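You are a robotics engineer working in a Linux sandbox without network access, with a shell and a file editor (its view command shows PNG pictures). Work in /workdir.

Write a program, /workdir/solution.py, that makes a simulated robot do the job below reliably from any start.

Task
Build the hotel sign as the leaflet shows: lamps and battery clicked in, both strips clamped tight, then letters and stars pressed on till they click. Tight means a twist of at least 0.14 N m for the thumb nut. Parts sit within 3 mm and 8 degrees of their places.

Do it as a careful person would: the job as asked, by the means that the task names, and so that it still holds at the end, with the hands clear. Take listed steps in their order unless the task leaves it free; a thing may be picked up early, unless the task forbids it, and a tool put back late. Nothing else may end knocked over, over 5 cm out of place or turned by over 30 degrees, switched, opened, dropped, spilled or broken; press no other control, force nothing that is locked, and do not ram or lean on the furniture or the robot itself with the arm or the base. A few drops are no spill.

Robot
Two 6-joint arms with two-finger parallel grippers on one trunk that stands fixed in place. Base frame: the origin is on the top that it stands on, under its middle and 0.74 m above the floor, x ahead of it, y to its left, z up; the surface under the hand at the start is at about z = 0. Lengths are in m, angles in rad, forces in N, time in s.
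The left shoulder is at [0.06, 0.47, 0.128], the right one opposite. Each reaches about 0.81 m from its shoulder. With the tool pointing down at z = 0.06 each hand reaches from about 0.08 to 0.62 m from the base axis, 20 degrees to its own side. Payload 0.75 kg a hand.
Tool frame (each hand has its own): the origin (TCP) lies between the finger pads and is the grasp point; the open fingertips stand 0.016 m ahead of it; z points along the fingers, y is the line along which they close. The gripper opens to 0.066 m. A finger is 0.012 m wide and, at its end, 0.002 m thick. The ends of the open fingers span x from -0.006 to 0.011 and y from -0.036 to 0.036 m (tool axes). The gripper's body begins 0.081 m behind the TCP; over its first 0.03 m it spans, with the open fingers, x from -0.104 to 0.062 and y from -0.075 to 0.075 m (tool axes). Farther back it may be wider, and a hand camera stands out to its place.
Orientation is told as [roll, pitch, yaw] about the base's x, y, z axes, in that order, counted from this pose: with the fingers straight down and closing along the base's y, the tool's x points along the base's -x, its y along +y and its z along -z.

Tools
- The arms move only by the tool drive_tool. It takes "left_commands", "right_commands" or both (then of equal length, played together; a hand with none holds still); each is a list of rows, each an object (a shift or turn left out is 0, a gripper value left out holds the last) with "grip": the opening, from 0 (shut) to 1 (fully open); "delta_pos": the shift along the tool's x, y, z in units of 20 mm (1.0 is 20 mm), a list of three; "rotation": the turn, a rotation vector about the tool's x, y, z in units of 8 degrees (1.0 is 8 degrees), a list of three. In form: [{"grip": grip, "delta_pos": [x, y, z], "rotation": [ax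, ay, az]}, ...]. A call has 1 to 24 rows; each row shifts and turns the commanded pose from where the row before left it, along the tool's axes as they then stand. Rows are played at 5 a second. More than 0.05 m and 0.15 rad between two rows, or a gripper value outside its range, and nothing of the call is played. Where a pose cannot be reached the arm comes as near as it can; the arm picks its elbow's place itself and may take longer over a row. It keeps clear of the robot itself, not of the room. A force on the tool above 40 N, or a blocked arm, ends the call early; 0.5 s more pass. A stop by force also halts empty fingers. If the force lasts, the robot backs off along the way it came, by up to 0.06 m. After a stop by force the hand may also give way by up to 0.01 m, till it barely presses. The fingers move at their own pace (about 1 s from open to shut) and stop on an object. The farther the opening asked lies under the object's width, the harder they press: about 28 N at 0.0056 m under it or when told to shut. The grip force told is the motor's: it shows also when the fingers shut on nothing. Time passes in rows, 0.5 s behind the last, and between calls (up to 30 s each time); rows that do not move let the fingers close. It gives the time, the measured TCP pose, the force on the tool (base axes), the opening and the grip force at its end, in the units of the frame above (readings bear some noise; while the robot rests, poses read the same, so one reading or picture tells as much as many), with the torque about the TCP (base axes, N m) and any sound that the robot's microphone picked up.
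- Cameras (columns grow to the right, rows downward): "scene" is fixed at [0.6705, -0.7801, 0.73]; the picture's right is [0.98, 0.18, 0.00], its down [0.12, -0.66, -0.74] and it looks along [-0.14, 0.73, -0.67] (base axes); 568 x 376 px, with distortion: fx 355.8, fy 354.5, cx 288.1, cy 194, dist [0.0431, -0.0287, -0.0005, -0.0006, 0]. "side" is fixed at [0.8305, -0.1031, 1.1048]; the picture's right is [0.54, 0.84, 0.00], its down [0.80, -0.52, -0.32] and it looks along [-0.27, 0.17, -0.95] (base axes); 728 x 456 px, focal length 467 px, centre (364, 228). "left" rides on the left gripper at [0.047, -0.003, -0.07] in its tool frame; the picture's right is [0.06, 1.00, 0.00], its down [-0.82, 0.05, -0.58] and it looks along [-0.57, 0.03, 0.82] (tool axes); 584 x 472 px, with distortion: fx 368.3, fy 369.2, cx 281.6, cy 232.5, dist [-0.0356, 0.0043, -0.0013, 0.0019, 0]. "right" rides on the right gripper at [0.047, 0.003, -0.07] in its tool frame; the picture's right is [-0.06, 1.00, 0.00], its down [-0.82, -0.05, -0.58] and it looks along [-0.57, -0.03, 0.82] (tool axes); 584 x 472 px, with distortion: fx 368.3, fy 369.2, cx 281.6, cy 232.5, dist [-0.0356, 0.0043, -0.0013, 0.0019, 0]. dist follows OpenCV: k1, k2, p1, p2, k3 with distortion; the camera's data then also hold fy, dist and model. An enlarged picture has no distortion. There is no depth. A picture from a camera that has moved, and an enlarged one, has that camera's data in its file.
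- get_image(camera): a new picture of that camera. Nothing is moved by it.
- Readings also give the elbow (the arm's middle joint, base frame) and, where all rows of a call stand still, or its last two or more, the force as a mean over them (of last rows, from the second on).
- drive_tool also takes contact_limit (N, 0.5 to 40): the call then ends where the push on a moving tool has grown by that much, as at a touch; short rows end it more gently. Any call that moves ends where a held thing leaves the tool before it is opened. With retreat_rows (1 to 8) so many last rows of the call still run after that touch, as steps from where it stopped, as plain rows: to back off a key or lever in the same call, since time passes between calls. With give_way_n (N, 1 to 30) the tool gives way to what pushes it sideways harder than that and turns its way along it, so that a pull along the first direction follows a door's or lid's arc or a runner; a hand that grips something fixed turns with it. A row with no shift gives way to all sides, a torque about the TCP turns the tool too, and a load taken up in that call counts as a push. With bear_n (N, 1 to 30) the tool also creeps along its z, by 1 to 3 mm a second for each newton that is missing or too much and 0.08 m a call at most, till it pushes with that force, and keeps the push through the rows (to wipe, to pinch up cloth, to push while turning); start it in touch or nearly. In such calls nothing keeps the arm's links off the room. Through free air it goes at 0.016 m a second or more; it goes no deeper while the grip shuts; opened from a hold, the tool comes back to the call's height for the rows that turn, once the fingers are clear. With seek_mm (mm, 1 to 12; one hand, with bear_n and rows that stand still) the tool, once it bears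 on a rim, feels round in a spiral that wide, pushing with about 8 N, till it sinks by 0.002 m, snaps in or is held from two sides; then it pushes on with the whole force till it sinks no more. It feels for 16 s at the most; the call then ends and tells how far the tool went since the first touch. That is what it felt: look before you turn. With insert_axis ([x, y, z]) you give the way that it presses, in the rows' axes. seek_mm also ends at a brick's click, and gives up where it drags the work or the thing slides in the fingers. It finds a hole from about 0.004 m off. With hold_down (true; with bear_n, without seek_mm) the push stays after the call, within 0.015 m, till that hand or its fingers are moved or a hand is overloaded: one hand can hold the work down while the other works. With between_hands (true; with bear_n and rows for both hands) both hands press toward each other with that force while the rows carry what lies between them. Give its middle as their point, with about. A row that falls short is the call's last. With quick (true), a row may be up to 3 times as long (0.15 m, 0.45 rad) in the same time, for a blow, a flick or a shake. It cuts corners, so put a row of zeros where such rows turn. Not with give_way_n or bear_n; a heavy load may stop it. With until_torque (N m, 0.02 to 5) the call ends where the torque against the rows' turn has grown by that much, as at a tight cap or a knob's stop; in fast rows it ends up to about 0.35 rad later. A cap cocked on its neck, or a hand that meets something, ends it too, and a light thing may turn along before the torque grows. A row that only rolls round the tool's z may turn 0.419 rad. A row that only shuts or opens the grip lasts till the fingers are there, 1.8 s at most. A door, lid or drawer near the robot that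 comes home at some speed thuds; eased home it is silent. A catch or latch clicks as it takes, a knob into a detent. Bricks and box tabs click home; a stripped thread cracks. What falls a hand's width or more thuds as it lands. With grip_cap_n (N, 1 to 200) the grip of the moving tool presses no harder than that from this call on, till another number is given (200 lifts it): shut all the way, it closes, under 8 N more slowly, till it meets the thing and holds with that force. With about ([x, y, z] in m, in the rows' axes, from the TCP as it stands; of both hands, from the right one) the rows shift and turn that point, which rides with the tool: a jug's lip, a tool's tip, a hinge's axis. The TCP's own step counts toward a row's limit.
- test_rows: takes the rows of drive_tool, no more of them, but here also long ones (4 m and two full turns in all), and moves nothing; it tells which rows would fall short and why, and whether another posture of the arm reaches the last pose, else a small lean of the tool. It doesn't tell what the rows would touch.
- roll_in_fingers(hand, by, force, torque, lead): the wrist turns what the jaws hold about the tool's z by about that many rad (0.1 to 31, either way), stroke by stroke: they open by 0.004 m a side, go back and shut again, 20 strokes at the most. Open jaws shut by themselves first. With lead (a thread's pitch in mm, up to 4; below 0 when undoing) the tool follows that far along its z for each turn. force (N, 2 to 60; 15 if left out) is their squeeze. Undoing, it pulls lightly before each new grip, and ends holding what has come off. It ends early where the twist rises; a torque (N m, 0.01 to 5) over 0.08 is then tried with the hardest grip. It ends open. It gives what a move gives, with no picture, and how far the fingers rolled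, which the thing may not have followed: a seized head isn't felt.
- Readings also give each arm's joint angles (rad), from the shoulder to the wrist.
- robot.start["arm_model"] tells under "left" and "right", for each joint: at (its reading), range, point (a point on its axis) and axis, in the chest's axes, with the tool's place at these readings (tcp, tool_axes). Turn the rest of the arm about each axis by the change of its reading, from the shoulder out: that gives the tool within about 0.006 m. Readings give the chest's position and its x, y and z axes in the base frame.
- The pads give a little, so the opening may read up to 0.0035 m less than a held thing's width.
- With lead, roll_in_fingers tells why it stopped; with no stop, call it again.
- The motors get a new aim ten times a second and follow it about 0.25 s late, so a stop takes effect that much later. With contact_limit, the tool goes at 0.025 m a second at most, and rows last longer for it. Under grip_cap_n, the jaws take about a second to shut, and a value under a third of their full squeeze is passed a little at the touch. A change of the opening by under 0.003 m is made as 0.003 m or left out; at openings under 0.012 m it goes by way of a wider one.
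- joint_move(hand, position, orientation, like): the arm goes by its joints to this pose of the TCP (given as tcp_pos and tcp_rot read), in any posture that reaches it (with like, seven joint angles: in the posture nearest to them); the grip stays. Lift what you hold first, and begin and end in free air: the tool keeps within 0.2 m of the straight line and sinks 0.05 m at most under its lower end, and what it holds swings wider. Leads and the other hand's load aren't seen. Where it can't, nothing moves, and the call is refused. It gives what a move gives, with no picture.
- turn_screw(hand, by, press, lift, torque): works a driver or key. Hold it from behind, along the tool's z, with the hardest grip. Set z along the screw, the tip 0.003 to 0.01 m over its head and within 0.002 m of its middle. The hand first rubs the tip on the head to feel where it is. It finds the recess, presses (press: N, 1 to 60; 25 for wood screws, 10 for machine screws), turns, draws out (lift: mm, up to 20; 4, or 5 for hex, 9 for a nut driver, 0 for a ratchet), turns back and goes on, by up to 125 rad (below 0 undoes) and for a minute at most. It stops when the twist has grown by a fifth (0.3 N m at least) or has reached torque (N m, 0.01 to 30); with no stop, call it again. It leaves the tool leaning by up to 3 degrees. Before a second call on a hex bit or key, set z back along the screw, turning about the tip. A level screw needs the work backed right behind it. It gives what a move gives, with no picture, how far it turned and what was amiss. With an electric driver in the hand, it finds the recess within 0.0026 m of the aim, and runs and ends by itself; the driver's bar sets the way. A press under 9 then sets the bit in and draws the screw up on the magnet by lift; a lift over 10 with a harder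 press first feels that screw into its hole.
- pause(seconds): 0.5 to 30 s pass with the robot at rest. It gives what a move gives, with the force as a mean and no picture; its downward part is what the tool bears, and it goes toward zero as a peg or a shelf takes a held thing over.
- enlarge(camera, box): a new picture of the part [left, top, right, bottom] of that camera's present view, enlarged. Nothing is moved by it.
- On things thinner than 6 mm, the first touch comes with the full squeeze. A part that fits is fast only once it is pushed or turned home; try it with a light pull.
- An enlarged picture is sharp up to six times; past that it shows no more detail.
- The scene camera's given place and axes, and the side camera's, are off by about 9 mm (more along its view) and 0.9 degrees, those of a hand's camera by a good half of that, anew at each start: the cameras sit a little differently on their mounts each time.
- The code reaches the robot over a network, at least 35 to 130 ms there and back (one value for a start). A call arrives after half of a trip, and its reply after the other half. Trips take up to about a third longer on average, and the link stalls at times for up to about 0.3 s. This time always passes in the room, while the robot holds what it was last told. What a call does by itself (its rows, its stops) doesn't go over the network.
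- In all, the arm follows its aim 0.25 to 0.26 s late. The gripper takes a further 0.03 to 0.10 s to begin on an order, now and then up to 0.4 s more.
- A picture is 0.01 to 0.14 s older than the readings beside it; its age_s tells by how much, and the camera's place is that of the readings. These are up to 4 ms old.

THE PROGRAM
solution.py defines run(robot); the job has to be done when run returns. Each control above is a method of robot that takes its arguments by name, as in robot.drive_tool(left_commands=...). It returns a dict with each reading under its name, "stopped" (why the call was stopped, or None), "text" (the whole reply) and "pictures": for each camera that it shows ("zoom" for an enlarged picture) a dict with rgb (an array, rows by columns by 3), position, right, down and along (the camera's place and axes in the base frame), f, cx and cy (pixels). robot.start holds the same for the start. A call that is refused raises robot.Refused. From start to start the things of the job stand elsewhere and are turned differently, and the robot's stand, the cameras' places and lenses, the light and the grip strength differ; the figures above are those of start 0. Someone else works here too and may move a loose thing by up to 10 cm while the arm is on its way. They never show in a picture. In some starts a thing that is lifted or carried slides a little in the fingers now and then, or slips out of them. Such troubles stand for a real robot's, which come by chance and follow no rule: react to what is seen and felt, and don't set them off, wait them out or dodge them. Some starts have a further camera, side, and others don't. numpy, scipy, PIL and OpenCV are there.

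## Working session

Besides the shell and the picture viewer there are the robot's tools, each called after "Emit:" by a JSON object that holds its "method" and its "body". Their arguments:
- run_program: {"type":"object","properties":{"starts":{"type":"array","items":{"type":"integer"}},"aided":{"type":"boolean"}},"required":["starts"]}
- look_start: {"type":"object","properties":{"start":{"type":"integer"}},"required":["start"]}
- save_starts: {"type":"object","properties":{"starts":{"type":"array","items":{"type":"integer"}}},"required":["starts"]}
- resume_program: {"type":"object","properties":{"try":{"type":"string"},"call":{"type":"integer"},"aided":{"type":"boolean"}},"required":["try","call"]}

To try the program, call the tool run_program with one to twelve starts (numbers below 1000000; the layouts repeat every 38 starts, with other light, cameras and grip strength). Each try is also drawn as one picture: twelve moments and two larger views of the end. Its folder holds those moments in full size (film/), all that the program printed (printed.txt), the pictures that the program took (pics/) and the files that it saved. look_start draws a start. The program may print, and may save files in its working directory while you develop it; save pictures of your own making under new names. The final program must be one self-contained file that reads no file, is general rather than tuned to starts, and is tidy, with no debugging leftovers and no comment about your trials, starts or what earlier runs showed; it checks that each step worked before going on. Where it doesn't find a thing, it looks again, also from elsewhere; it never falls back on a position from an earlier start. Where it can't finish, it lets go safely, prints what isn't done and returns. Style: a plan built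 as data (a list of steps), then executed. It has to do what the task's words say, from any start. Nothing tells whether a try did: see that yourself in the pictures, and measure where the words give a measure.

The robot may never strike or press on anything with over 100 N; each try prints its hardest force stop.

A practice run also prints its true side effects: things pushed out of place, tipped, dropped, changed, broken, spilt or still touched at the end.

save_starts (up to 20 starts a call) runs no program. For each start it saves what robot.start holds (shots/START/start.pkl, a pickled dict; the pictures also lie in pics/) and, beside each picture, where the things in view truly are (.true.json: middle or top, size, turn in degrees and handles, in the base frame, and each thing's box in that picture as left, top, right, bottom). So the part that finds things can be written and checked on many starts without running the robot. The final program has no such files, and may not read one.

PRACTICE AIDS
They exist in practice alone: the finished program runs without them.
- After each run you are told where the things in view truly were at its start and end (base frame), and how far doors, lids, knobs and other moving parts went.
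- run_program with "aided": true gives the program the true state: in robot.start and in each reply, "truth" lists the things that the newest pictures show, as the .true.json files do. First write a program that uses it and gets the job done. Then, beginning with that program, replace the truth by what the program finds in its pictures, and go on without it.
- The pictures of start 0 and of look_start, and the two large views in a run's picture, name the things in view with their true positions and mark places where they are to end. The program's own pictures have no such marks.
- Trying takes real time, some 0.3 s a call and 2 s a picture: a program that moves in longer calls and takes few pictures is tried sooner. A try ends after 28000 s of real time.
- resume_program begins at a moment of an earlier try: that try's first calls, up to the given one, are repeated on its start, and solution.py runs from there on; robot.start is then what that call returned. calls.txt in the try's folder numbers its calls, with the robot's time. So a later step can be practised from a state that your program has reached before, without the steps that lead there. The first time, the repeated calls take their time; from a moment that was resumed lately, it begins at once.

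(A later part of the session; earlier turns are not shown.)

View /workdir/tmp/o.png

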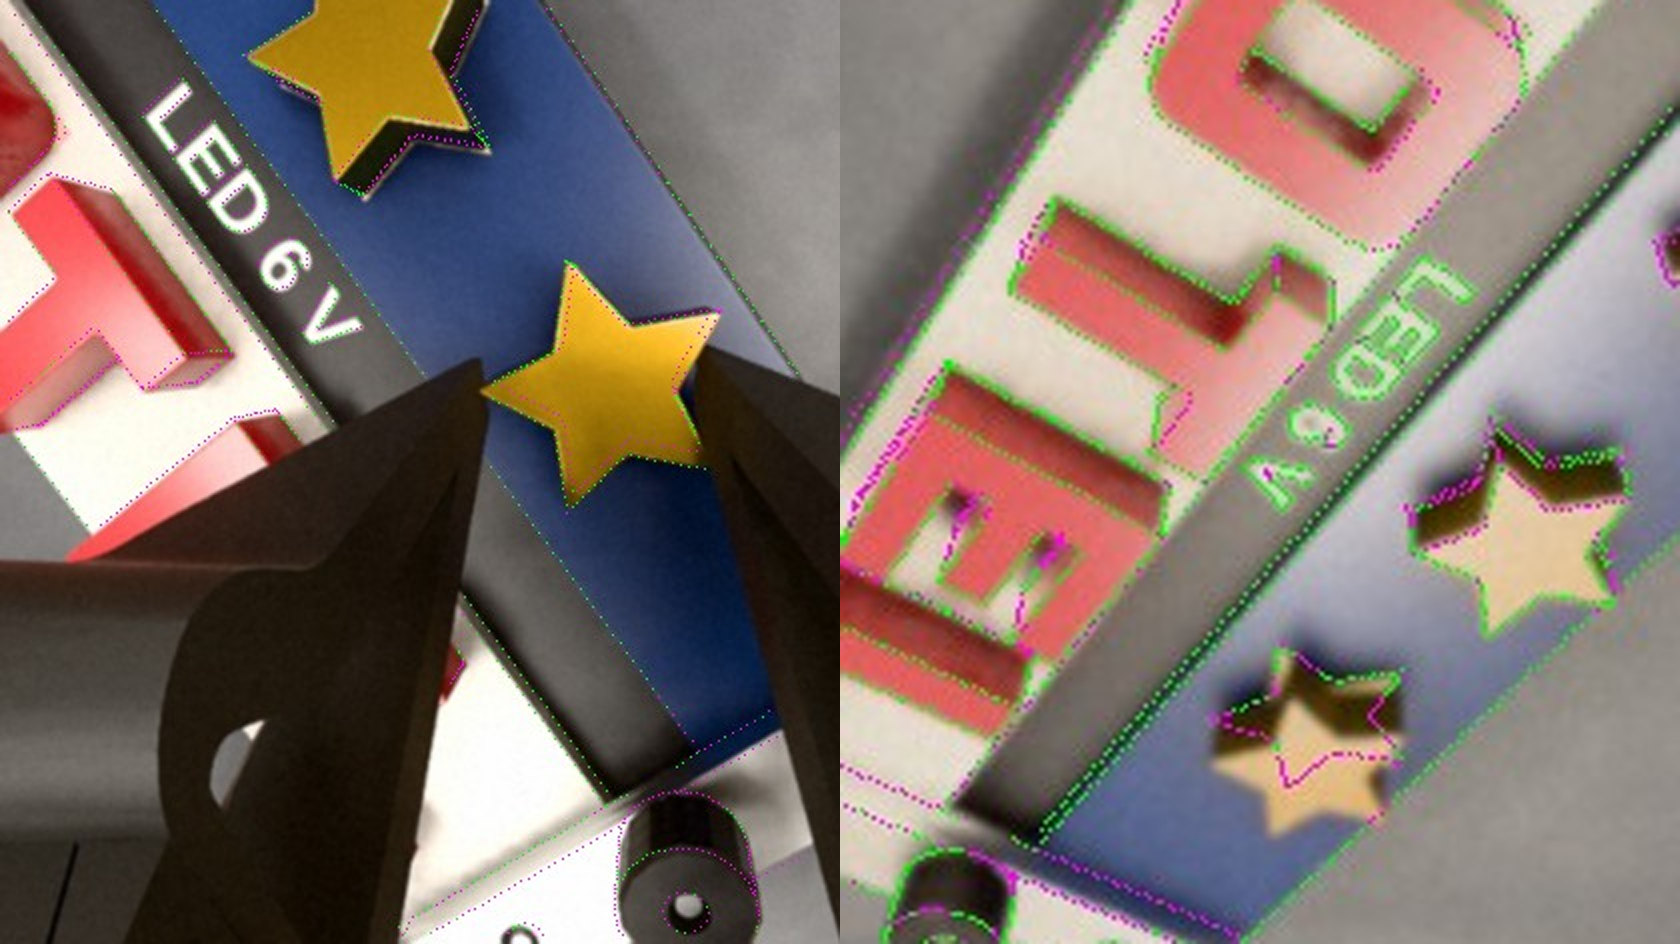

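```bash
cd /workdir && R=runs/026_start8; sed -n 950,965p $R/log.txt | cut -c1-200; sed -n 985,1001p $R/log.txt | cut -c1-200; sed -n 1003,1039p $R/log.txt | grep -v "^     " | cut -c1-200; cat tmp/ent.py; python3 tmp/ent.py runs/026_start*
```

```text
     l jump #898 t 1235.7 tip [475.5  69.7 116.5] dq [ -134   565 -1021  -134   376   805] lag [ -1  -7 -14  -8   0   7] F [-10.3  11.   -3.1] Mz 0.0 w 31.4 26.8  
  sight 0.71 rel [-9.9  0.7 82.9  0.7 -0.3 -0.1] K [ 2.2  3.1 21. ] case 0.76 [446.3   4.1   0.  -91.2   0.2] v285
     l glide #900 t 1237.8 tip [482.6  64.8  59.2] dq [  10   65   70  -11 -137   -7] lag [ 5 -4  3 -3 -2 -4] F [ 1.7 -1.4  4.3] Mz 0.0 w 31.4 26.7  
  sight 0.71 rel [-0.2 -0.1 25.8  0.1 -0.2  0. ] K [ 2.1  3.1 21.2] case 0.75 [445.5   3.1  -0.  -91.5   0.1] v286
     l glide #902 t 1239.4 tip [483.8  65.8  48. ] dq [  2   8  23   0 -31  -4] lag [ 2 -1 -1 -5 -2 -1] F [ 1.9 -2.8  3.7] Mz 0.03 w 31.4 27.1  
  sight 0.74 rel [-0.3 -0.3 14.1 -0.   0.2 -0.1] K [ 1.9  3.1 21.3] case 0.76 [446.3   3.8   0.  -91.3   0.2] v287
     l inch #904 t 1241.2 tip [483.3  65.9  43.8] dq [  0   2  10   0 -12   0] lag [  0 -28   1   4  -5  -7] F [ 5.7 -5.5  0.1] Mz 0.02 w 31.4 26.7  
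  sight 0.74 rel [-0.2 -0.2 11.2 -0.2  0.2 -0.3] K [ 1.9  3.1 21.3] case 0.76 [446.    3.8  -0.2 -91.4   0.2] v288
     l inch #906 t 1242.9 tip [484.4  65.5  40.1] dq [  0  -2  21   4 -30  -3] lag [  0 -24   5   2  -6  -6] F [ 7.5 -7.3  1.4] Mz 0.0 w 31.4 26.6  
  sight 0.78 rel [ 0.4  0.2  6.1  0.   2.3 -0.4] K [ 2.1  3.1 20.7] case 0.76 [446.2   3.5   0.2 -91.4   0.2] v289
     l bear #908 t 1245.2 tip [483.6  66.3  34.7] dq [ 0  4  7  0 -7 -2] lag [ 0  3  0 -6  9  2] F [-0.   0.1  4. ] Mz -0.06 w 31.0 26.6  
     l bear #909 t 1247.1 tip [483.1  65.7  33.4] dq [  2  -5  14  -9 -17   2] lag [ -2  38  14 -10  13  -2] F [ 4.5 -4.  23.2] Mz -0.01 w 31.0 26.8  [('heard', 'snap')]
     l bear #910 t 1249.1 tip [484.1  66.9  32.9] dq [ 2  0  2  2 -2 -2] lag [ -2 -16  -3  -2   2   2] F [ 5.3 -5.   4.8] Mz 0.02 w 31.0 26.8  
     l grip #911 t 1250.2 tip [482.7  66.6  31.9] dq [-2  0  3  0  0  0] lag [  0 -16  -6  -2   2   2] F [ 5.  -5.   2.5] Mz 0.01 w 46.9 0.0  
     l glide #912 t 1251.5 tip [478.9  67.   73.3] dq [ -4 -42 -64  -6 108  12] lag [ -1 -50 -14  -1   6   3] F [-1.4  1.2 -5.1] Mz 0.0 w 46.9 0.0  
  KEPT star [-60.  35.  27.  72.   0.] v290
  sight 0.78 rel [-2.1 -0.5 22.4  0.1  1.7 -0.3] K [ 1.2  2.5 20.2] case 0.73 [444.7   4.6   0.1 -91.4   0.3] v296
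     l glide #929 t 1268.5 tip [479.9   5.6  45.4] dq [ -3   2  35  25 -52 -30] lag [ -2 -52  13   9 -12 -10] F [  8.4 -12.3  -0.2] Mz 0.07 w 31.4 26.9  
  sight 0.81 rel [-0.6 -1.9 15.  -0.3  0.9 -0.6] K [ 1.3  2.6 19.8] case 0.75 [445.4   5.4  -0.4 -91.3   0.8] v297
     l inch #931 t 1270.3 tip [480.6   7.9  42.7] dq [  0  -2  21  17 -20 -26] lag [  0 -23   0   2  -3   0] F [ 4.6 -6.4  1.1] Mz 0.05 w 31.4 27.5  
  sight 0.83 rel [-0.5  0.6 10.7 -0.1  0.7 -0. ] K [ 1.4  2.6 19.6] case 0.76 [445.1   5.7  -0.1 -91.2   0.7] v298
     l inch #933 t 1272.0 tip [480.1   8.4  41.7] dq [ 0  0  2  0 -3  0] lag [  0 -25  -2   2  -4  -4] F [ 4.2 -5.9  0.5] Mz 0.07 w 31.4 26.9  
  sight 0.83 rel [-0.   0.1 11.  -0.3  1.  -0.1] K [ 1.5  2.7 19.5] case 0.76 [444.5   6.6  -0.3 -91.2   0.6] v299
     l inch #935 t 1274.0 tip [479.1   7.5  37.9] dq [ -2  -3  23   7 -30 -14] lag [  2 -22   4   3  -9  -4] F [ 3.9 -6.9  7.8] Mz 0.12 w 31.4 26.6  
  sight 0.84 rel [-0.  -0.8  7.7 -0.8  0.7 -0.2] K [ 1.5  2.7 19.4] case 0.77 [443.8   6.4  -0.3 -91.1   0.6] v300
     l bear #937 t 1276.5 tip [479.6   9.2  35. ] dq [  4   0  12  -3 -14   2] lag [-4 10 -4 -9 17 -2] F [ 5.2 -4.4  7.1] Mz 0.08 w 31.4 26.7  
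     l bear #938 t 1278.4 tip [479.1   8.7  34.9] dq [  0   0   0  -4  -1 -11] lag [  2  38  13 -20  10   6] F [ 3.5 -5.  19.8] Mz 0.05 w 31.0 27.2  
     l bear #939 t 1280.0 tip [478.9   8.9  33. ] dq [ 0  2  2  0 -2 -3] lag [ -4  53  12 -27  13  11] F [ 2.9 -2.  24.1] Mz 0.11 w 31.0 27.2  
     l bear #940 t 1281.7 tip [479.1   8.2  31.8] dq [  1   0   5  -3 -11  -4] lag [ -3  72  18 -29  20  16] F [ 2.9 -2.1 32.5] Mz 0.28 w 31.4 26.7  [('heard', 'snap')]
     l bear #941 t 1284.4 tip [479.2   8.3  31.8] dq [ 0  0  0  1  0 -7] lag [  0 -14   0  -1   0   7] F [-1.1  2.7  0.7] Mz 0.0 w 31.4 27.0  
     l grip #942 t 1285.6 tip [478.9   8.5  31.7] dq [ 0  0  0 -1  2  9] lag [  0 -14   0   0  -2  -2] F [-1.2  1.7  0.7] Mz -0.03 w 47.2 0.1  
     l glide #943 t 1286.9 tip [473.6  11.6  70.9] dq [ -3 -58 -30 -23  89  31] lag [ -6 -50  -3   3   9   2] F [ 7.7 -9.8 -1.5] Mz -0.04 w 47.2 0.0  
  KEPT star [ 0. 35. 27. 72.  0.] v301
  route star [549 334   5  26   0] ('left', 'lean', 33, 'open', 47, 'tip', [2, 3, 7], 'elbow 1.57')
  thing 0.69 [552.8 337.5   7.8  26.8   1.1] change [ 5.   1.8  3.1  0.5 -1.   0.9] v302
  thing 0.86 [552.8 336.5  11.2  26.9   0.1] change [-0.4 -0.8  3.4 -0.2  1.2  0.1] v303
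  load 0.84 K [-1.1 -0.7 26.3] v304
  onward 4.8 ([477, -75, 27, -61, 0], 'REST', 'lean', 36, 'elbow 0.77') tip [-2.1 -0.8 11.8] firm [inf]
  route star [478 -75  27 -61   0] ('right', 'lean', 22, 'open', 47, 'tip', [-2, 2, 6], 'elbow 1.08')
  thing 0.87 [485.5 -78.1  35.  -63.2   0.1] change [ 6.7  5.3  8.  -0.  -0.  -2.1] v305
  route star [485 -78  35 -63   0] ('right', 'lean', 22, 'open', 47, 'tip', [-2, 2, 6], 'elbow 1.04')
  thing 0.88 [485.  -78.   35.4 -62.8   0.9] change [-0.4 -0.4  0.4 -0.7  0.5  0.4] v306
  thing 0.88 [484.9 -77.5  33.4 -63.1   1. ] change [-0.4  0.1 -2.1 -0.2 -0.4 -0.3] v307
  load 0.79 K [ 0.8  3.2 20.3] v308
  onward 0.6 ([478, -54, 27, -19, 0], 'SEAT', 'lean', 23, 'elbow 1.08') tip [-2.5  1.9  5.9] firm [0.]
!!! REFUSED joint_move it found no way there; nothing moved
  sight 0.77 rel [ -8.  -18.4  60.7  -2.3   1.8   1. ] K [ 0.5  3.  20.4] case 0.75 [446.4   6.5   0.3 -91.6   0.6] v309
import re,glob,sys
for run in sys.argv[1:]:
    L=open(run+'/log.txt').read().split('\n'); kind=''
    for i,l in enumerate(L):
        if l.startswith('STEP'): kind=l.split(' call')[0].split()[-1]
        if ' bear ' in l and 'sight' in L[i-1]:
            j=i; F=[];z=[]; snap=False
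            while ' bear ' in L[j]:
                F.append(re.search(r'F \[(.*?)\]',L[j])[1].split()[2]); z.append(re.search(r'tip \[(.*?)\]',L[j])[1].split()[2]); snap|='snap' in L[j]; j+=1
            z0=re.search(r'tip \[(.*?)\]',L[i-2])
            print(run[5:],kind,'SNAP' if snap else 'fail',re.search(r'rel (\[.*?\])',L[i-1])[1],'F',','.join(F),'dz',[round(float(a)-float(z0[1].split()[2]),1) for a in z] if z0 else '',(re.search(r'rel (\[.*?\])',L[j]) or [0,''])[1])
026_start0 lamp SNAP [-0.3 -1.1  7.1 -0.5  0.6 -0.1] F 8.6,16.9,4.8 dz [-2.9, -7.7, -7.8] 
026_start0 lamp SNAP [ 0.1 -0.2  5.3 -0.3  0.1  0.2] F 8.7,16.1,2.3 dz [-0.3, -5.0, -6.1] 
026_start0 lamp fail [ 1.7 -0.8  7.3 -0.4 -0.7 -0.2] F 14.7,2.2 dz [1.0, 0.4] [-0.4 -0.7  7.  -0.4  0.4 -0.2]
026_start0 lamp SNAP [-0.2 -0.4  5.6 -0.5  0.2  0.3] F 12.5,16.2,3.7 dz [-0.6, -4.9, -5.4] 
026_start0 lamp SNAP [-0.2 -0.6  6.  -0.3 -0.1 -0.4] F 14.6,15.8,6.1 dz [1.2, -4.4, -4.3] 
026_start0 battery fail [ 1.  -1.6  4.8  4.3 -0.7 -0.1] F 13.4,3.9 dz [-1.4, -1.4] [ 1.  -1.6  4.8  3.7 -0.6  0.2]
026_start0 battery SNAP [ 0.   1.3  3.7  1.9 -0.6  0.2] F 8.7,14.3,23.1,2.3 dz [0.8, -0.6, -3.6, -3.0] 
026_start0 H SNAP [ 1.   0.9  6.6  0.8 -0.4 -0.1] F 3.3,22.9,4.7 dz [-4.5, -5.9, -5.4] 
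026_start1 lamp SNAP [ 0.   0.1  5.5  0.6 -0.6  0.1] F 7.2,13.7,0.6 dz [-0.5, -5.1, -5.1] 
026_start1 lamp SNAP [ 0.  -0.6  5.5 -0.3  0.1  0. ] F 13.4,14.1,30.3,0.7 dz [-1.0, -4.0, -5.7, -5.7] 
026_start1 lamp SNAP [ 0.  -0.2  5.1 -0.4 -0.2 -0.1] F 12.3,13.2,3.9 dz [0.6, -3.5, -4.8] 
026_start1 lamp fail [-2.6 -0.6  7.8 -0.1  0.7 -0.2] F 8.,5.5 dz [-0.5, -0.4] [-2.4 -0.5  6.7 -0.1  0.6 -0.1]
026_start1 lamp fail [-1.7 -0.8  7.6  0.1  0.4  0.1] F 9.2,18.5,23.7,6.5 dz [-0.2, -0.2, -0.3, -0.3] [-1.4 -0.6  6.5 -0.  -0.3  0. ]
026_start1 lamp fail [-1.6 -0.6  6.5 -0.2 -0.2  0.2] F 9.8,17.,29.6,28.7,2. dz [-0.1, -0.1, 0.4, -0.1, 0.6] [ 0.2 -0.4  6.8 -0.2 -0.5  0.1]
026_start1 lamp SNAP [ 0.1 -0.8  6.3 -0.3 -0.5  0. ] F 7.8,15.8,2.4 dz [-1.3, -5.9, -6.3] 
026_start1 battery fail [ 1.6  0.2  5.4  2.9 -0.9  0.2] F 11.1,18.9,19.1,-0.1 dz [0.1, -0.4, -0.3, 0.7] [ 0.1  0.9  4.8  4.2 -0.7 -0.2]
026_start1 battery fail [ 1.2 -0.2  6.   1.2 -1.7 -0.1] F 11.7,15.5,20.2,4.5 dz [-0.6, -0.6, -1.7, -0.5] [ 1.3  0.1  5.3  2.4 -1.6 -0. ]
026_start1 battery fail [ 0.8  0.1  5.3  2.8 -0.8  0.4] F 10.7,20.6,24.4,25.,3.3 dz [-0.8, -0.8, -0.8, -1.5, -1.4] [ 0.3  0.4  4.9  3.8 -0.9  0.3]
026_start1 battery fail [ 0.2  0.5  4.8  1.6 -0.4 -0.3] F 5.4,16.6,22.9,28.7,33.6,4.9 dz [-1.7, -3.3, -5.4, -5.3, -6.4, -5.2] [ 0.1  1.7 -0.4  2.9 -0.5 -0.5]
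026_start1 H fail [-1.  -1.3  7.3 -0.7  0.7 -0.1] F 6.3,1. dz [0.5, -0.5] [ 0.6 -0.6  6.3 -0.6  0.4 -0.1]
026_start1 H fail [-1.  -1.9  7.7 -1.   0.9 -0. ] F 4.9,-0.1 dz [-0.6, -0.6] [ 0.4 -1.5  7.3 -0.9  0.8  0. ]
026_start1 H SNAP [-0.4 -0.2  5.9 -0.6  1.1 -0.1] F 3.6,16.9,25.4,-0.3 dz [-2.3, -3.4, -4.3, -5.3] 
026_start1 O SNAP [-0.3 -0.2  4.8  0.1 -0.3  0.3] F 4.2,20.6,5.5 dz [-3.2, -5.7, -5.7] 
026_start1 T fail [ 1.   0.6  7.6  0.7 -1.7  0.1] F 8.3,18.7,21.7,2.6 dz [-0.4, -0.2, -1.0, -0.9] [ 0.8  0.8  7.1  0.5 -2.2  0.6]
026_start1 T fail [ 1.6  1.4  7.3  0.8 -2.7  0.3] F 10.4,1.4 dz [-0.2, -1.2] [ 1.4  1.3  7.4  0.6 -2.8  0.6]
026_start1 T SNAP [-0.7  0.4  5.2  0.6 -2.7  0.4] F 5.4,15.4,26.8,2.2 dz [-0.1, -3.2, -4.3, -4.2] 
026_start1 E SNAP [-0.1  0.   5.2 -0.5 -1.3  0.5] F 13.9,16.,21.3,3. dz [-2.3, -1.7, -2.7, -2.4] 
026_start1 L SNAP [ 0.4  0.4  3.2  0.4 -0.3  0.2] F 14.8,14.8,5.1 dz [-3.9, -5.0, -5.0] 
026_start1 star SNAP [ 1.  -0.1  5.7  1.4 -0.7 -0.1] F 8.4,6.6 dz [-2.0, -2.0] 
026_start1 star fail [-0.5 -1.2  9.6 -1.1 -1.  -0.1] F 9.6,22.6,26.4,-1.6 dz [-2.2, -2.8, -1.6, 0.3] [-0.6  0.9 10.9 -0.4 -0.4 -0.1]
026_start1 star SNAP [-0.3  1.3  4.  -0.3 -0.3 -0.1] F 8.8,7.7 dz [-1.9, -1.3] 
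026_start1 star SNAP [-0.1 -0.1  3.7 -0.3 -0.5 -0.2] F 11.7,4.3 dz [-2.1, -2.7] 
026_start2 lamp SNAP [-0.9 -0.6  6.3 -0.8  0.1  0.4] F 11.2,16.5,26.2,6. dz [-0.2, -3.3, -6.5, -7.1] 
026_start2 lamp SNAP [0.  0.4 5.5 0.8 0.  0.2] F 10.6,14.7,4.1 dz [-0.4, -4.4, -4.4] 
026_start2 lamp SNAP [0.1 0.1 5.4 0.3 1.  0.2] F 10.2,21.,0.5 dz [-1.3, -4.2, -4.3] 
026_start2 lamp SNAP [-0.   0.2  5.1  0.3  0.1  0.2] F 13.1,13.9,5.8 dz [-2.1, -5.4, -5.4] 
026_start2 battery SNAP [ 0.1 -0.4  5.3 -0.2 -1.8 -0.5] F 6.2,17.1,22.4,4.2 dz [-1.6, -3.8, -5.7, -5.5] 
026_start2 H SNAP [ 0.   0.4  4.   0.8 -0.2 -0.4] F 6.7,18.7,3.6 dz [-1.4, -3.5, -3.3] 
026_start2 O SNAP [ 0.7 -0.4  4.1 -0.7  0.8 -0.8] F 6.1,25.1,0.7 dz [-5.3, -7.0, -7.1] 
026_start2 T fail [ 0.3  0.6  7.7  0.6 -0.1  0.2] F 9.1,20.4,23.9,0.6 dz [-0.4, 0.0, -1.0, -0.9] [-1.4 -0.3  7.   0.9  0.4 -0.3]
026_start2 T fail [ 0.2  0.   7.3  1.2 -0.1 -0.2] F 10.4,19.5,21.8,1.5 dz [-0.7, -0.7, -0.5, -0.1] [-0.4 -0.2  7.2  1.7  0.1 -0.6]
026_start2 T fail [-0.1  0.4  7.3  2.2 -0.5  0.2] F 8.8,18.4,27.7,28.6,5.7 dz [-0.2, -0.7, -0.5, -1.1, -0.8] [-0.5  0.3  6.9  2.5 -0.5  0.1]
026_start2 T fail [ 1.1 -0.2  7.6  2.9 -1.1 -0.2] F 11.8,18.5,23.6,27.5,5.4 dz [-0.1, -0.6, -0.3, -0.7, -0.4] [ 0.8 -0.2  7.6  3.2 -1.3 -0.1]
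026_start2 T fail [-0.8  0.5  7.1  3.5 -1.2  0. ] F 9.9,15.2,28.4,27.1,34.2,3.1 dz [-0.7, -0.9, -0.5, -0.6, -1.9, -1.0] [-1.1  0.6  6.8  3.6 -1.2  0.1]
026_start2 T fail [ 0.1  2.1  8.3  1.3 -0.9  0.3] F 12.2,17.3,22.2,31.2,34.6,1. dz [0.9, -0.3, -0.4, -2.6, -3.0, -1.5] [ 0.5  0.8  5.9  1.9 -3.  -1. ]
026_start2 T fail [-0.1 -0.9  5.9  1.4 -3.3  0.2] F 10.5,18.3,22.9,27.4,34.6,2.6 dz [-2.3, -1.8, -1.9, -3.4, -3.8, -4.6] [-2.1 -0.9  3.1  1.4 -3.2  0.9]
026_start2 T SNAP [ 0.   1.4  5.6  1.5 -0.8 -0.1] F 5.3,19.3,27.8,5.3 dz [-3.1, -6.8, -9.0, -8.9] 
026_start2 E SNAP [ 0.9  0.1  6.8  1.   0.4 -0.6] F 10.5,17.9,24.4,3.6 dz [-0.4, -5.6, -7.8, -7.4] 
026_start2 L SNAP [0.4 0.9 6.2 0.4 1.8 0.2] F 11.5,21.6,0.7 dz [-6.2, -7.1, -7.4] 
026_start2 star fail [ 0.3 -0.   6.7 -0.2  0.9 -0.3] F 5.,23.6,24.2,26.7,32.7,4.5 dz [-3.9, -5.9, -5.9, -5.9, -7.0, -6.0] [ 0.4  0.9  1.8 -0.5  1.1 -1.2]
026_start2 star SNAP [-0.4 -0.3  2.6  0.   1.6  0.2] F 6.9,5.3 dz [-1.9, -2.2] 
026_start2 star SNAP [ 0.5  0.   5.1  0.3  0.3 -0.3] F 8.7,6.1 dz [-2.5, -2.9] 
026_start2 star fail [-0.5 -0.6  9.5 -0.4 -0.3  0.1] F 9.8,22.3,25.,0.2 dz [-2.3, -1.1, -1.5, -1.7] [-0.3  0.4  9.6 -0.4 -0.5 -0.2]
026_start2 star fail [ 0.6 -1.   9.6 -1.2 -0.4  0.1] F 10.8,19.9,28.,8. dz [-0.3, -0.5, -0.9, -0.4] [ 0.7 -0.9  9.5 -1.2 -0.   0.1]
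026_start2 star fail [ 0.7 -0.7  9.7 -0.9  0.5 -0.2] F 15.6,14.6,28.6,30.5,7.4 dz [-0.6, -1.3, -1.2, -2.0, -1.0] [ 1.7 -0.3  9.1 -0.6  0.1 -0.2]
026_start2 star SNAP [-0.1 -0.5  6.  -0.6  0.6 -0.3] F 13.1,15.1,27.1,7.5 dz [-0.5, -1.9, -3.9, -3.3] 
026_start3 lamp SNAP [ 0.8 -0.5  7.9  0.3  0.6 -0.1] F 6.8,15.8,2.1 dz [-0.2, -5.3, -6.2] 
026_start3 lamp fail [-0.5 -0.3  5.7  1.7  1.   0. ] F 7.8,14.9,19.3,0.8 dz [1.0, 1.0, 0.2, -0.1] [-0.5 -0.3  4.8  1.7  1.   0.1]
026_start3 lamp SNAP [-0.5  0.4  6.   1.6  0.6  0.4] F 7.3,14.5,22.,3.4 dz [-0.7, -2.1, -5.8, -4.9] 
026_start3 lamp SNAP [1.1 0.4 5.8 1.2 0.3 0.2] F 5.4,13.5,18.8,2.9 dz [0.7, -0.6, -4.9, -4.9] 
026_start3 lamp fail [-1.2 -1.3  6.7 -0.2  0.2  0.2] F 14.1,3.6 dz [0.3, 0.8] [-1.4 -1.5  6.5 -0.2  0.1  0.5]
026_start3 lamp SNAP [ 0.3 -1.2  6.2 -0.  -0.4  0.3] F 8.7,16.6,8.2 dz [-0.9, -5.9, -6.1] 
026_start3 battery SNAP [-0.1 -0.1  4.5  1.   0.4  0.1] F 6.2,17.8,22.9,1.6 dz [-0.3, -2.3, -5.5, -5.5] 
026_start3 H SNAP [ 0.3  0.3  1.9 -0.3  0.4  0. ] F 9.6,17.7,25.,2.1 dz [0.1, -0.5, -1.0, -1.5] 
026_start3 O SNAP [-0.   0.1  5.5 -0.8 -0.4 -0.1] F 8.3,23.2,3.5 dz [-4.8, -6.0, -5.7] 
026_start3 T SNAP [ 0.4 -0.   2.   0.2 -1.7 -0. ] F 15.5,14.2,19.9,5.1 dz [0.4, 0.3, -1.2, -1.0] 
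026_start3 E SNAP [0.2 0.1 3.8 0.7 0.7 0.1] F 4.4,19.2,5.5 dz [-2.4, -4.7, -3.9] 
026_start3 L SNAP [-0.   0.2  4.   1.1  1.5 -0.1] F 3.8,17.3,27.5,-1.2 dz [-1.3, -2.6, -4.5, -4.0] 
026_start3 star SNAP [-0.2  0.5  6.2 -0.2  0.2 -0.4] F 8.1,16.2,5.4 dz [-1.1, -1.0, -1.2] 
026_start3 star fail [-0.5  0.1  8.3 -0.2  0.6 -0.1] F 9.1,17.9,28.4,1.6 dz [-0.8, -2.0, -2.4, -2.4] [-0.4  0.1  7.8 -8.7  0.1 -0. ]
026_start3 star fail [-0.9 -0.7  8.3 -0.3  0.5 -0.1] F 12.,20.4,18.9,2.7 dz [-0.8, -0.5, -0.5, -0.4] [-0.9 -0.6  8.3 -0.1  0.5 -0.3]
026_start3 star fail [-1.8 -1.7  8.4 -0.2  0.9  0.1] F 10.9,0.6 dz [0.1, -1.5] [-0.5 -1.9  6.8 -0.1  0.6 -0.1]
026_start3 star fail [ 0.5 -0.2  8.3  0.5  1.   0. ] F 9.7,19.4,28.5,32.4,-0.3 dz [-1.0, -1.0, -1.7, -2.6, -3.6] [ 0.3 -0.1  8.1 -7.2  5.5 -0.6]
026_start3 star fail [-1.7 -0.5  8.4 -0.2  0.4 -0.3] F 13.3,19.4,25.4,30.9,31.,7.7 dz [0.5, 0.4, 0.5, 0.3, -0.6, 0.4] [-1.7 -0.5  8.4 -0.1  0.1 -0.2]
026_start3 star fail [-0.9 -0.5  8.3 -0.4 -0.2  0.2] F 13.8,14.9,30.2,34.1,37.,4.1 dz [-0.2, -0.6, -1.0, -1.4, -1.6, -0.5] [-0.9 -0.4  8.2 -1.3 -0.6  0.4]
026_start3 star SNAP [-0.4 -2.6  3.5 -1.9 -0.9 -0.3] F 14.2,7.1 dz [-0.8, -1.3] 
026_start3 star SNAP [-0.4 -0.5  4.7 -0.3  0.3  0.1] F 8.5,0.9 dz [-2.0, -2.0] 
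026_start30 lamp fail [-1.6 -0.6  7.  -0.7  0.8 -0. ] F 11.6,0.2 dz [-0.3, -0.7] [ 0.  -0.4  6.9 -0.6  0.6 -0.1]
026_start30 lamp SNAP [-0.  -1.1  6.  -0.9  0.8  0.1] F 9.6,17.7,1.6 dz [-1.3, -4.3, -4.5] 
026_start30 lamp SNAP [-0.1 -0.   5.7 -1.   1.2  0.2] F 7.8,16.2,21.3,4.8 dz [-0.3, -2.0, -4.2, -4.8] 
026_start30 lamp SNAP [ 0.1  0.3  5.4  0.8 -1.   0.3] F 11.8,14.,27.3,5.6 dz [-0.1, -4.4, -6.7, -6.7] 
026_start30 lamp SNAP [-0.1  1.1  6.7  1.6 -0.5  0.2] F 7.3,17.2,22.,3.5 dz [-1.5, -4.3, -7.2, -7.0] 
026_start30 battery SNAP [-0.2 -0.4  5.1 -1.3  0.9  0.1] F 6.9,15.7,20.2,2.6 dz [0.4, -1.7, -4.6, -4.6] 
026_start30 H SNAP [ 0.6 -0.3  4.3 -0.  -0.8  0.1] F 13.5,18.2,7.1 dz [-2.8, -3.5, -3.8] 
026_start30 O SNAP [ 0.8  0.4  6.   1.1 -0.8  0. ] F 4.3,25.1,4.2 dz [-6.2, -7.9, -7.3] 
026_start30 T SNAP [ 0.1  0.3  3.3 -0.3 -0.1  0.3] F 7.8,15.2,26.9,3.8 dz [-1.3, -2.8, -3.9, -3.9] 
026_start30 E SNAP [-0.1  0.1  4.8 -0.1 -0.2 -0.1] F 4.6,15.8,28.4,2.6 dz [-1.6, -4.3, -6.8, -6.7] 
026_start30 L SNAP [ 0.1 -0.7  4.2 -0.5  1.   0.2] F 5.4,19.3,25.5,4.2 dz [-3.6, -4.8, -9.3, -8.8] 
026_start30 star SNAP [-0.6  0.1  4.8  2.   0.2  0.3] F 12.5,18.9,21.5,26.3,2.9 dz [-0.9, -0.8, -2.0, -3.1, -3.7] 
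026_start30 star SNAP [-1.  -0.2  5.6  0.3  0.2  0.4] F 6.,4.8 dz [-3.6, -3.6] 
026_start30 star SNAP [ 1.3 -0.4  4.4 -1.   0.2  0.1] F 7.7,1.4 dz [-2.0, -2.5] 
026_start8 lamp SNAP [ 0.6  0.5  6.   1.   0.1 -0.4] F 13.6,15.1,25.5,5.5 dz [-0.8, -3.4, -5.6, -5.6] 
026_start8 lamp SNAP [ 0.1  0.1  4.9 -0.5 -0.1  0.1] F 11.,14.3,0.8 dz [0.4, -4.6, -4.0] 
026_start8 lamp SNAP [ 0.1 -0.5  5.6 -0.1  0.6 -0.5] F 12.5,14.1,0.5 dz [-0.2, -6.2, -6.3] 
026_start8 lamp SNAP [-0.2  0.1  4.8 -0.2 -0.9  0.2] F 9.9,16.2,7.4 dz [0.3, -4.1, -4.1] 
026_start8 battery SNAP [-0.1 -0.   4.7 -0.2 -1.  -0.2] F 8.9,17.8,21.9,8.4 dz [-1.5, -3.3, -6.7, -5.7] 
026_start8 H SNAP [-0.7  1.5  4.5  4.7  4.6  0.2] F 3.9,26.1,5.2 dz [-4.7, -6.0, -6.0] 
026_start8 O SNAP [-0.3 -0.4  4.7 -0.3  0.2  0.2] F 5.,18.2,1.1 dz [-3.0, -4.2, -4.7] 
026_start8 T fail [ 1.2 -1.2  4.5 -1.7 -3.7  1.1] F 9.7,6.3 dz [-0.6, -0.6] [ 1.1 -1.4  3.6 -1.5 -3.1  1.1]
026_start8 T SNAP [ 0.2 -0.8  4.  -0.6 -0.  -0.4] F 5.6,21.5,4. dz [-2.6, -4.6, -4.6] 
026_start8 E SNAP [0.3 0.9 6.3 0.8 0.5 0.1] F 3.8,24.,-2.6 dz [-3.2, -4.8, -4.5] 
026_start8 L SNAP [ 1.   1.3  8.   1.1 -1.1  0.1] F 4.7,23.6,-0.4 dz [-5.1, -7.2, -7.4] 
026_start8 star SNAP [ 0.4  0.2  6.1  0.   2.3 -0.4] F 4.,23.2,4.8 dz [-5.4, -6.7, -7.2] 
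026_start8 star SNAP [-0.  -0.8  7.7 -0.8  0.7 -0.2] F 7.1,19.8,24.1,32.5,0.7 dz [-2.9, -3.0, -4.9, -6.1, -6.1] 
026_start8 star fail [-0.1  0.2  7.6  2.1 -1.8  0.1] F 12.4,12.9,20.7,7.4 dz [0.4, 0.4, -1.2, -0.2] [-0.2 -0.   7.8  1.6 -2.2  0.6]
026_start8 star fail [ 0.3  0.2  8.2  2.3 -3.1 -0. ] F 11.6,15.2,25.6,3.5 dz [-0.5, -0.5, -0.8, -0.6] [ 0.3  0.2  8.   2.4 -3.5  0.2]
026_start8 star fail [ 0.9  0.8  8.1  1.9 -0.5 -0.1] F 14.4,2.2 dz [-0.6, -0.8] [ 0.7  0.6  7.7  1.8 -0.7 -0. ]
026_start8 star fail [ 2.2 -0.7  8.5  2.1 -1.5  0.1] F 14.4,13.7,19.1,-1.5,2.3 dz [0.8, 0.8, -10.6, -10.3, -10.1] 
```

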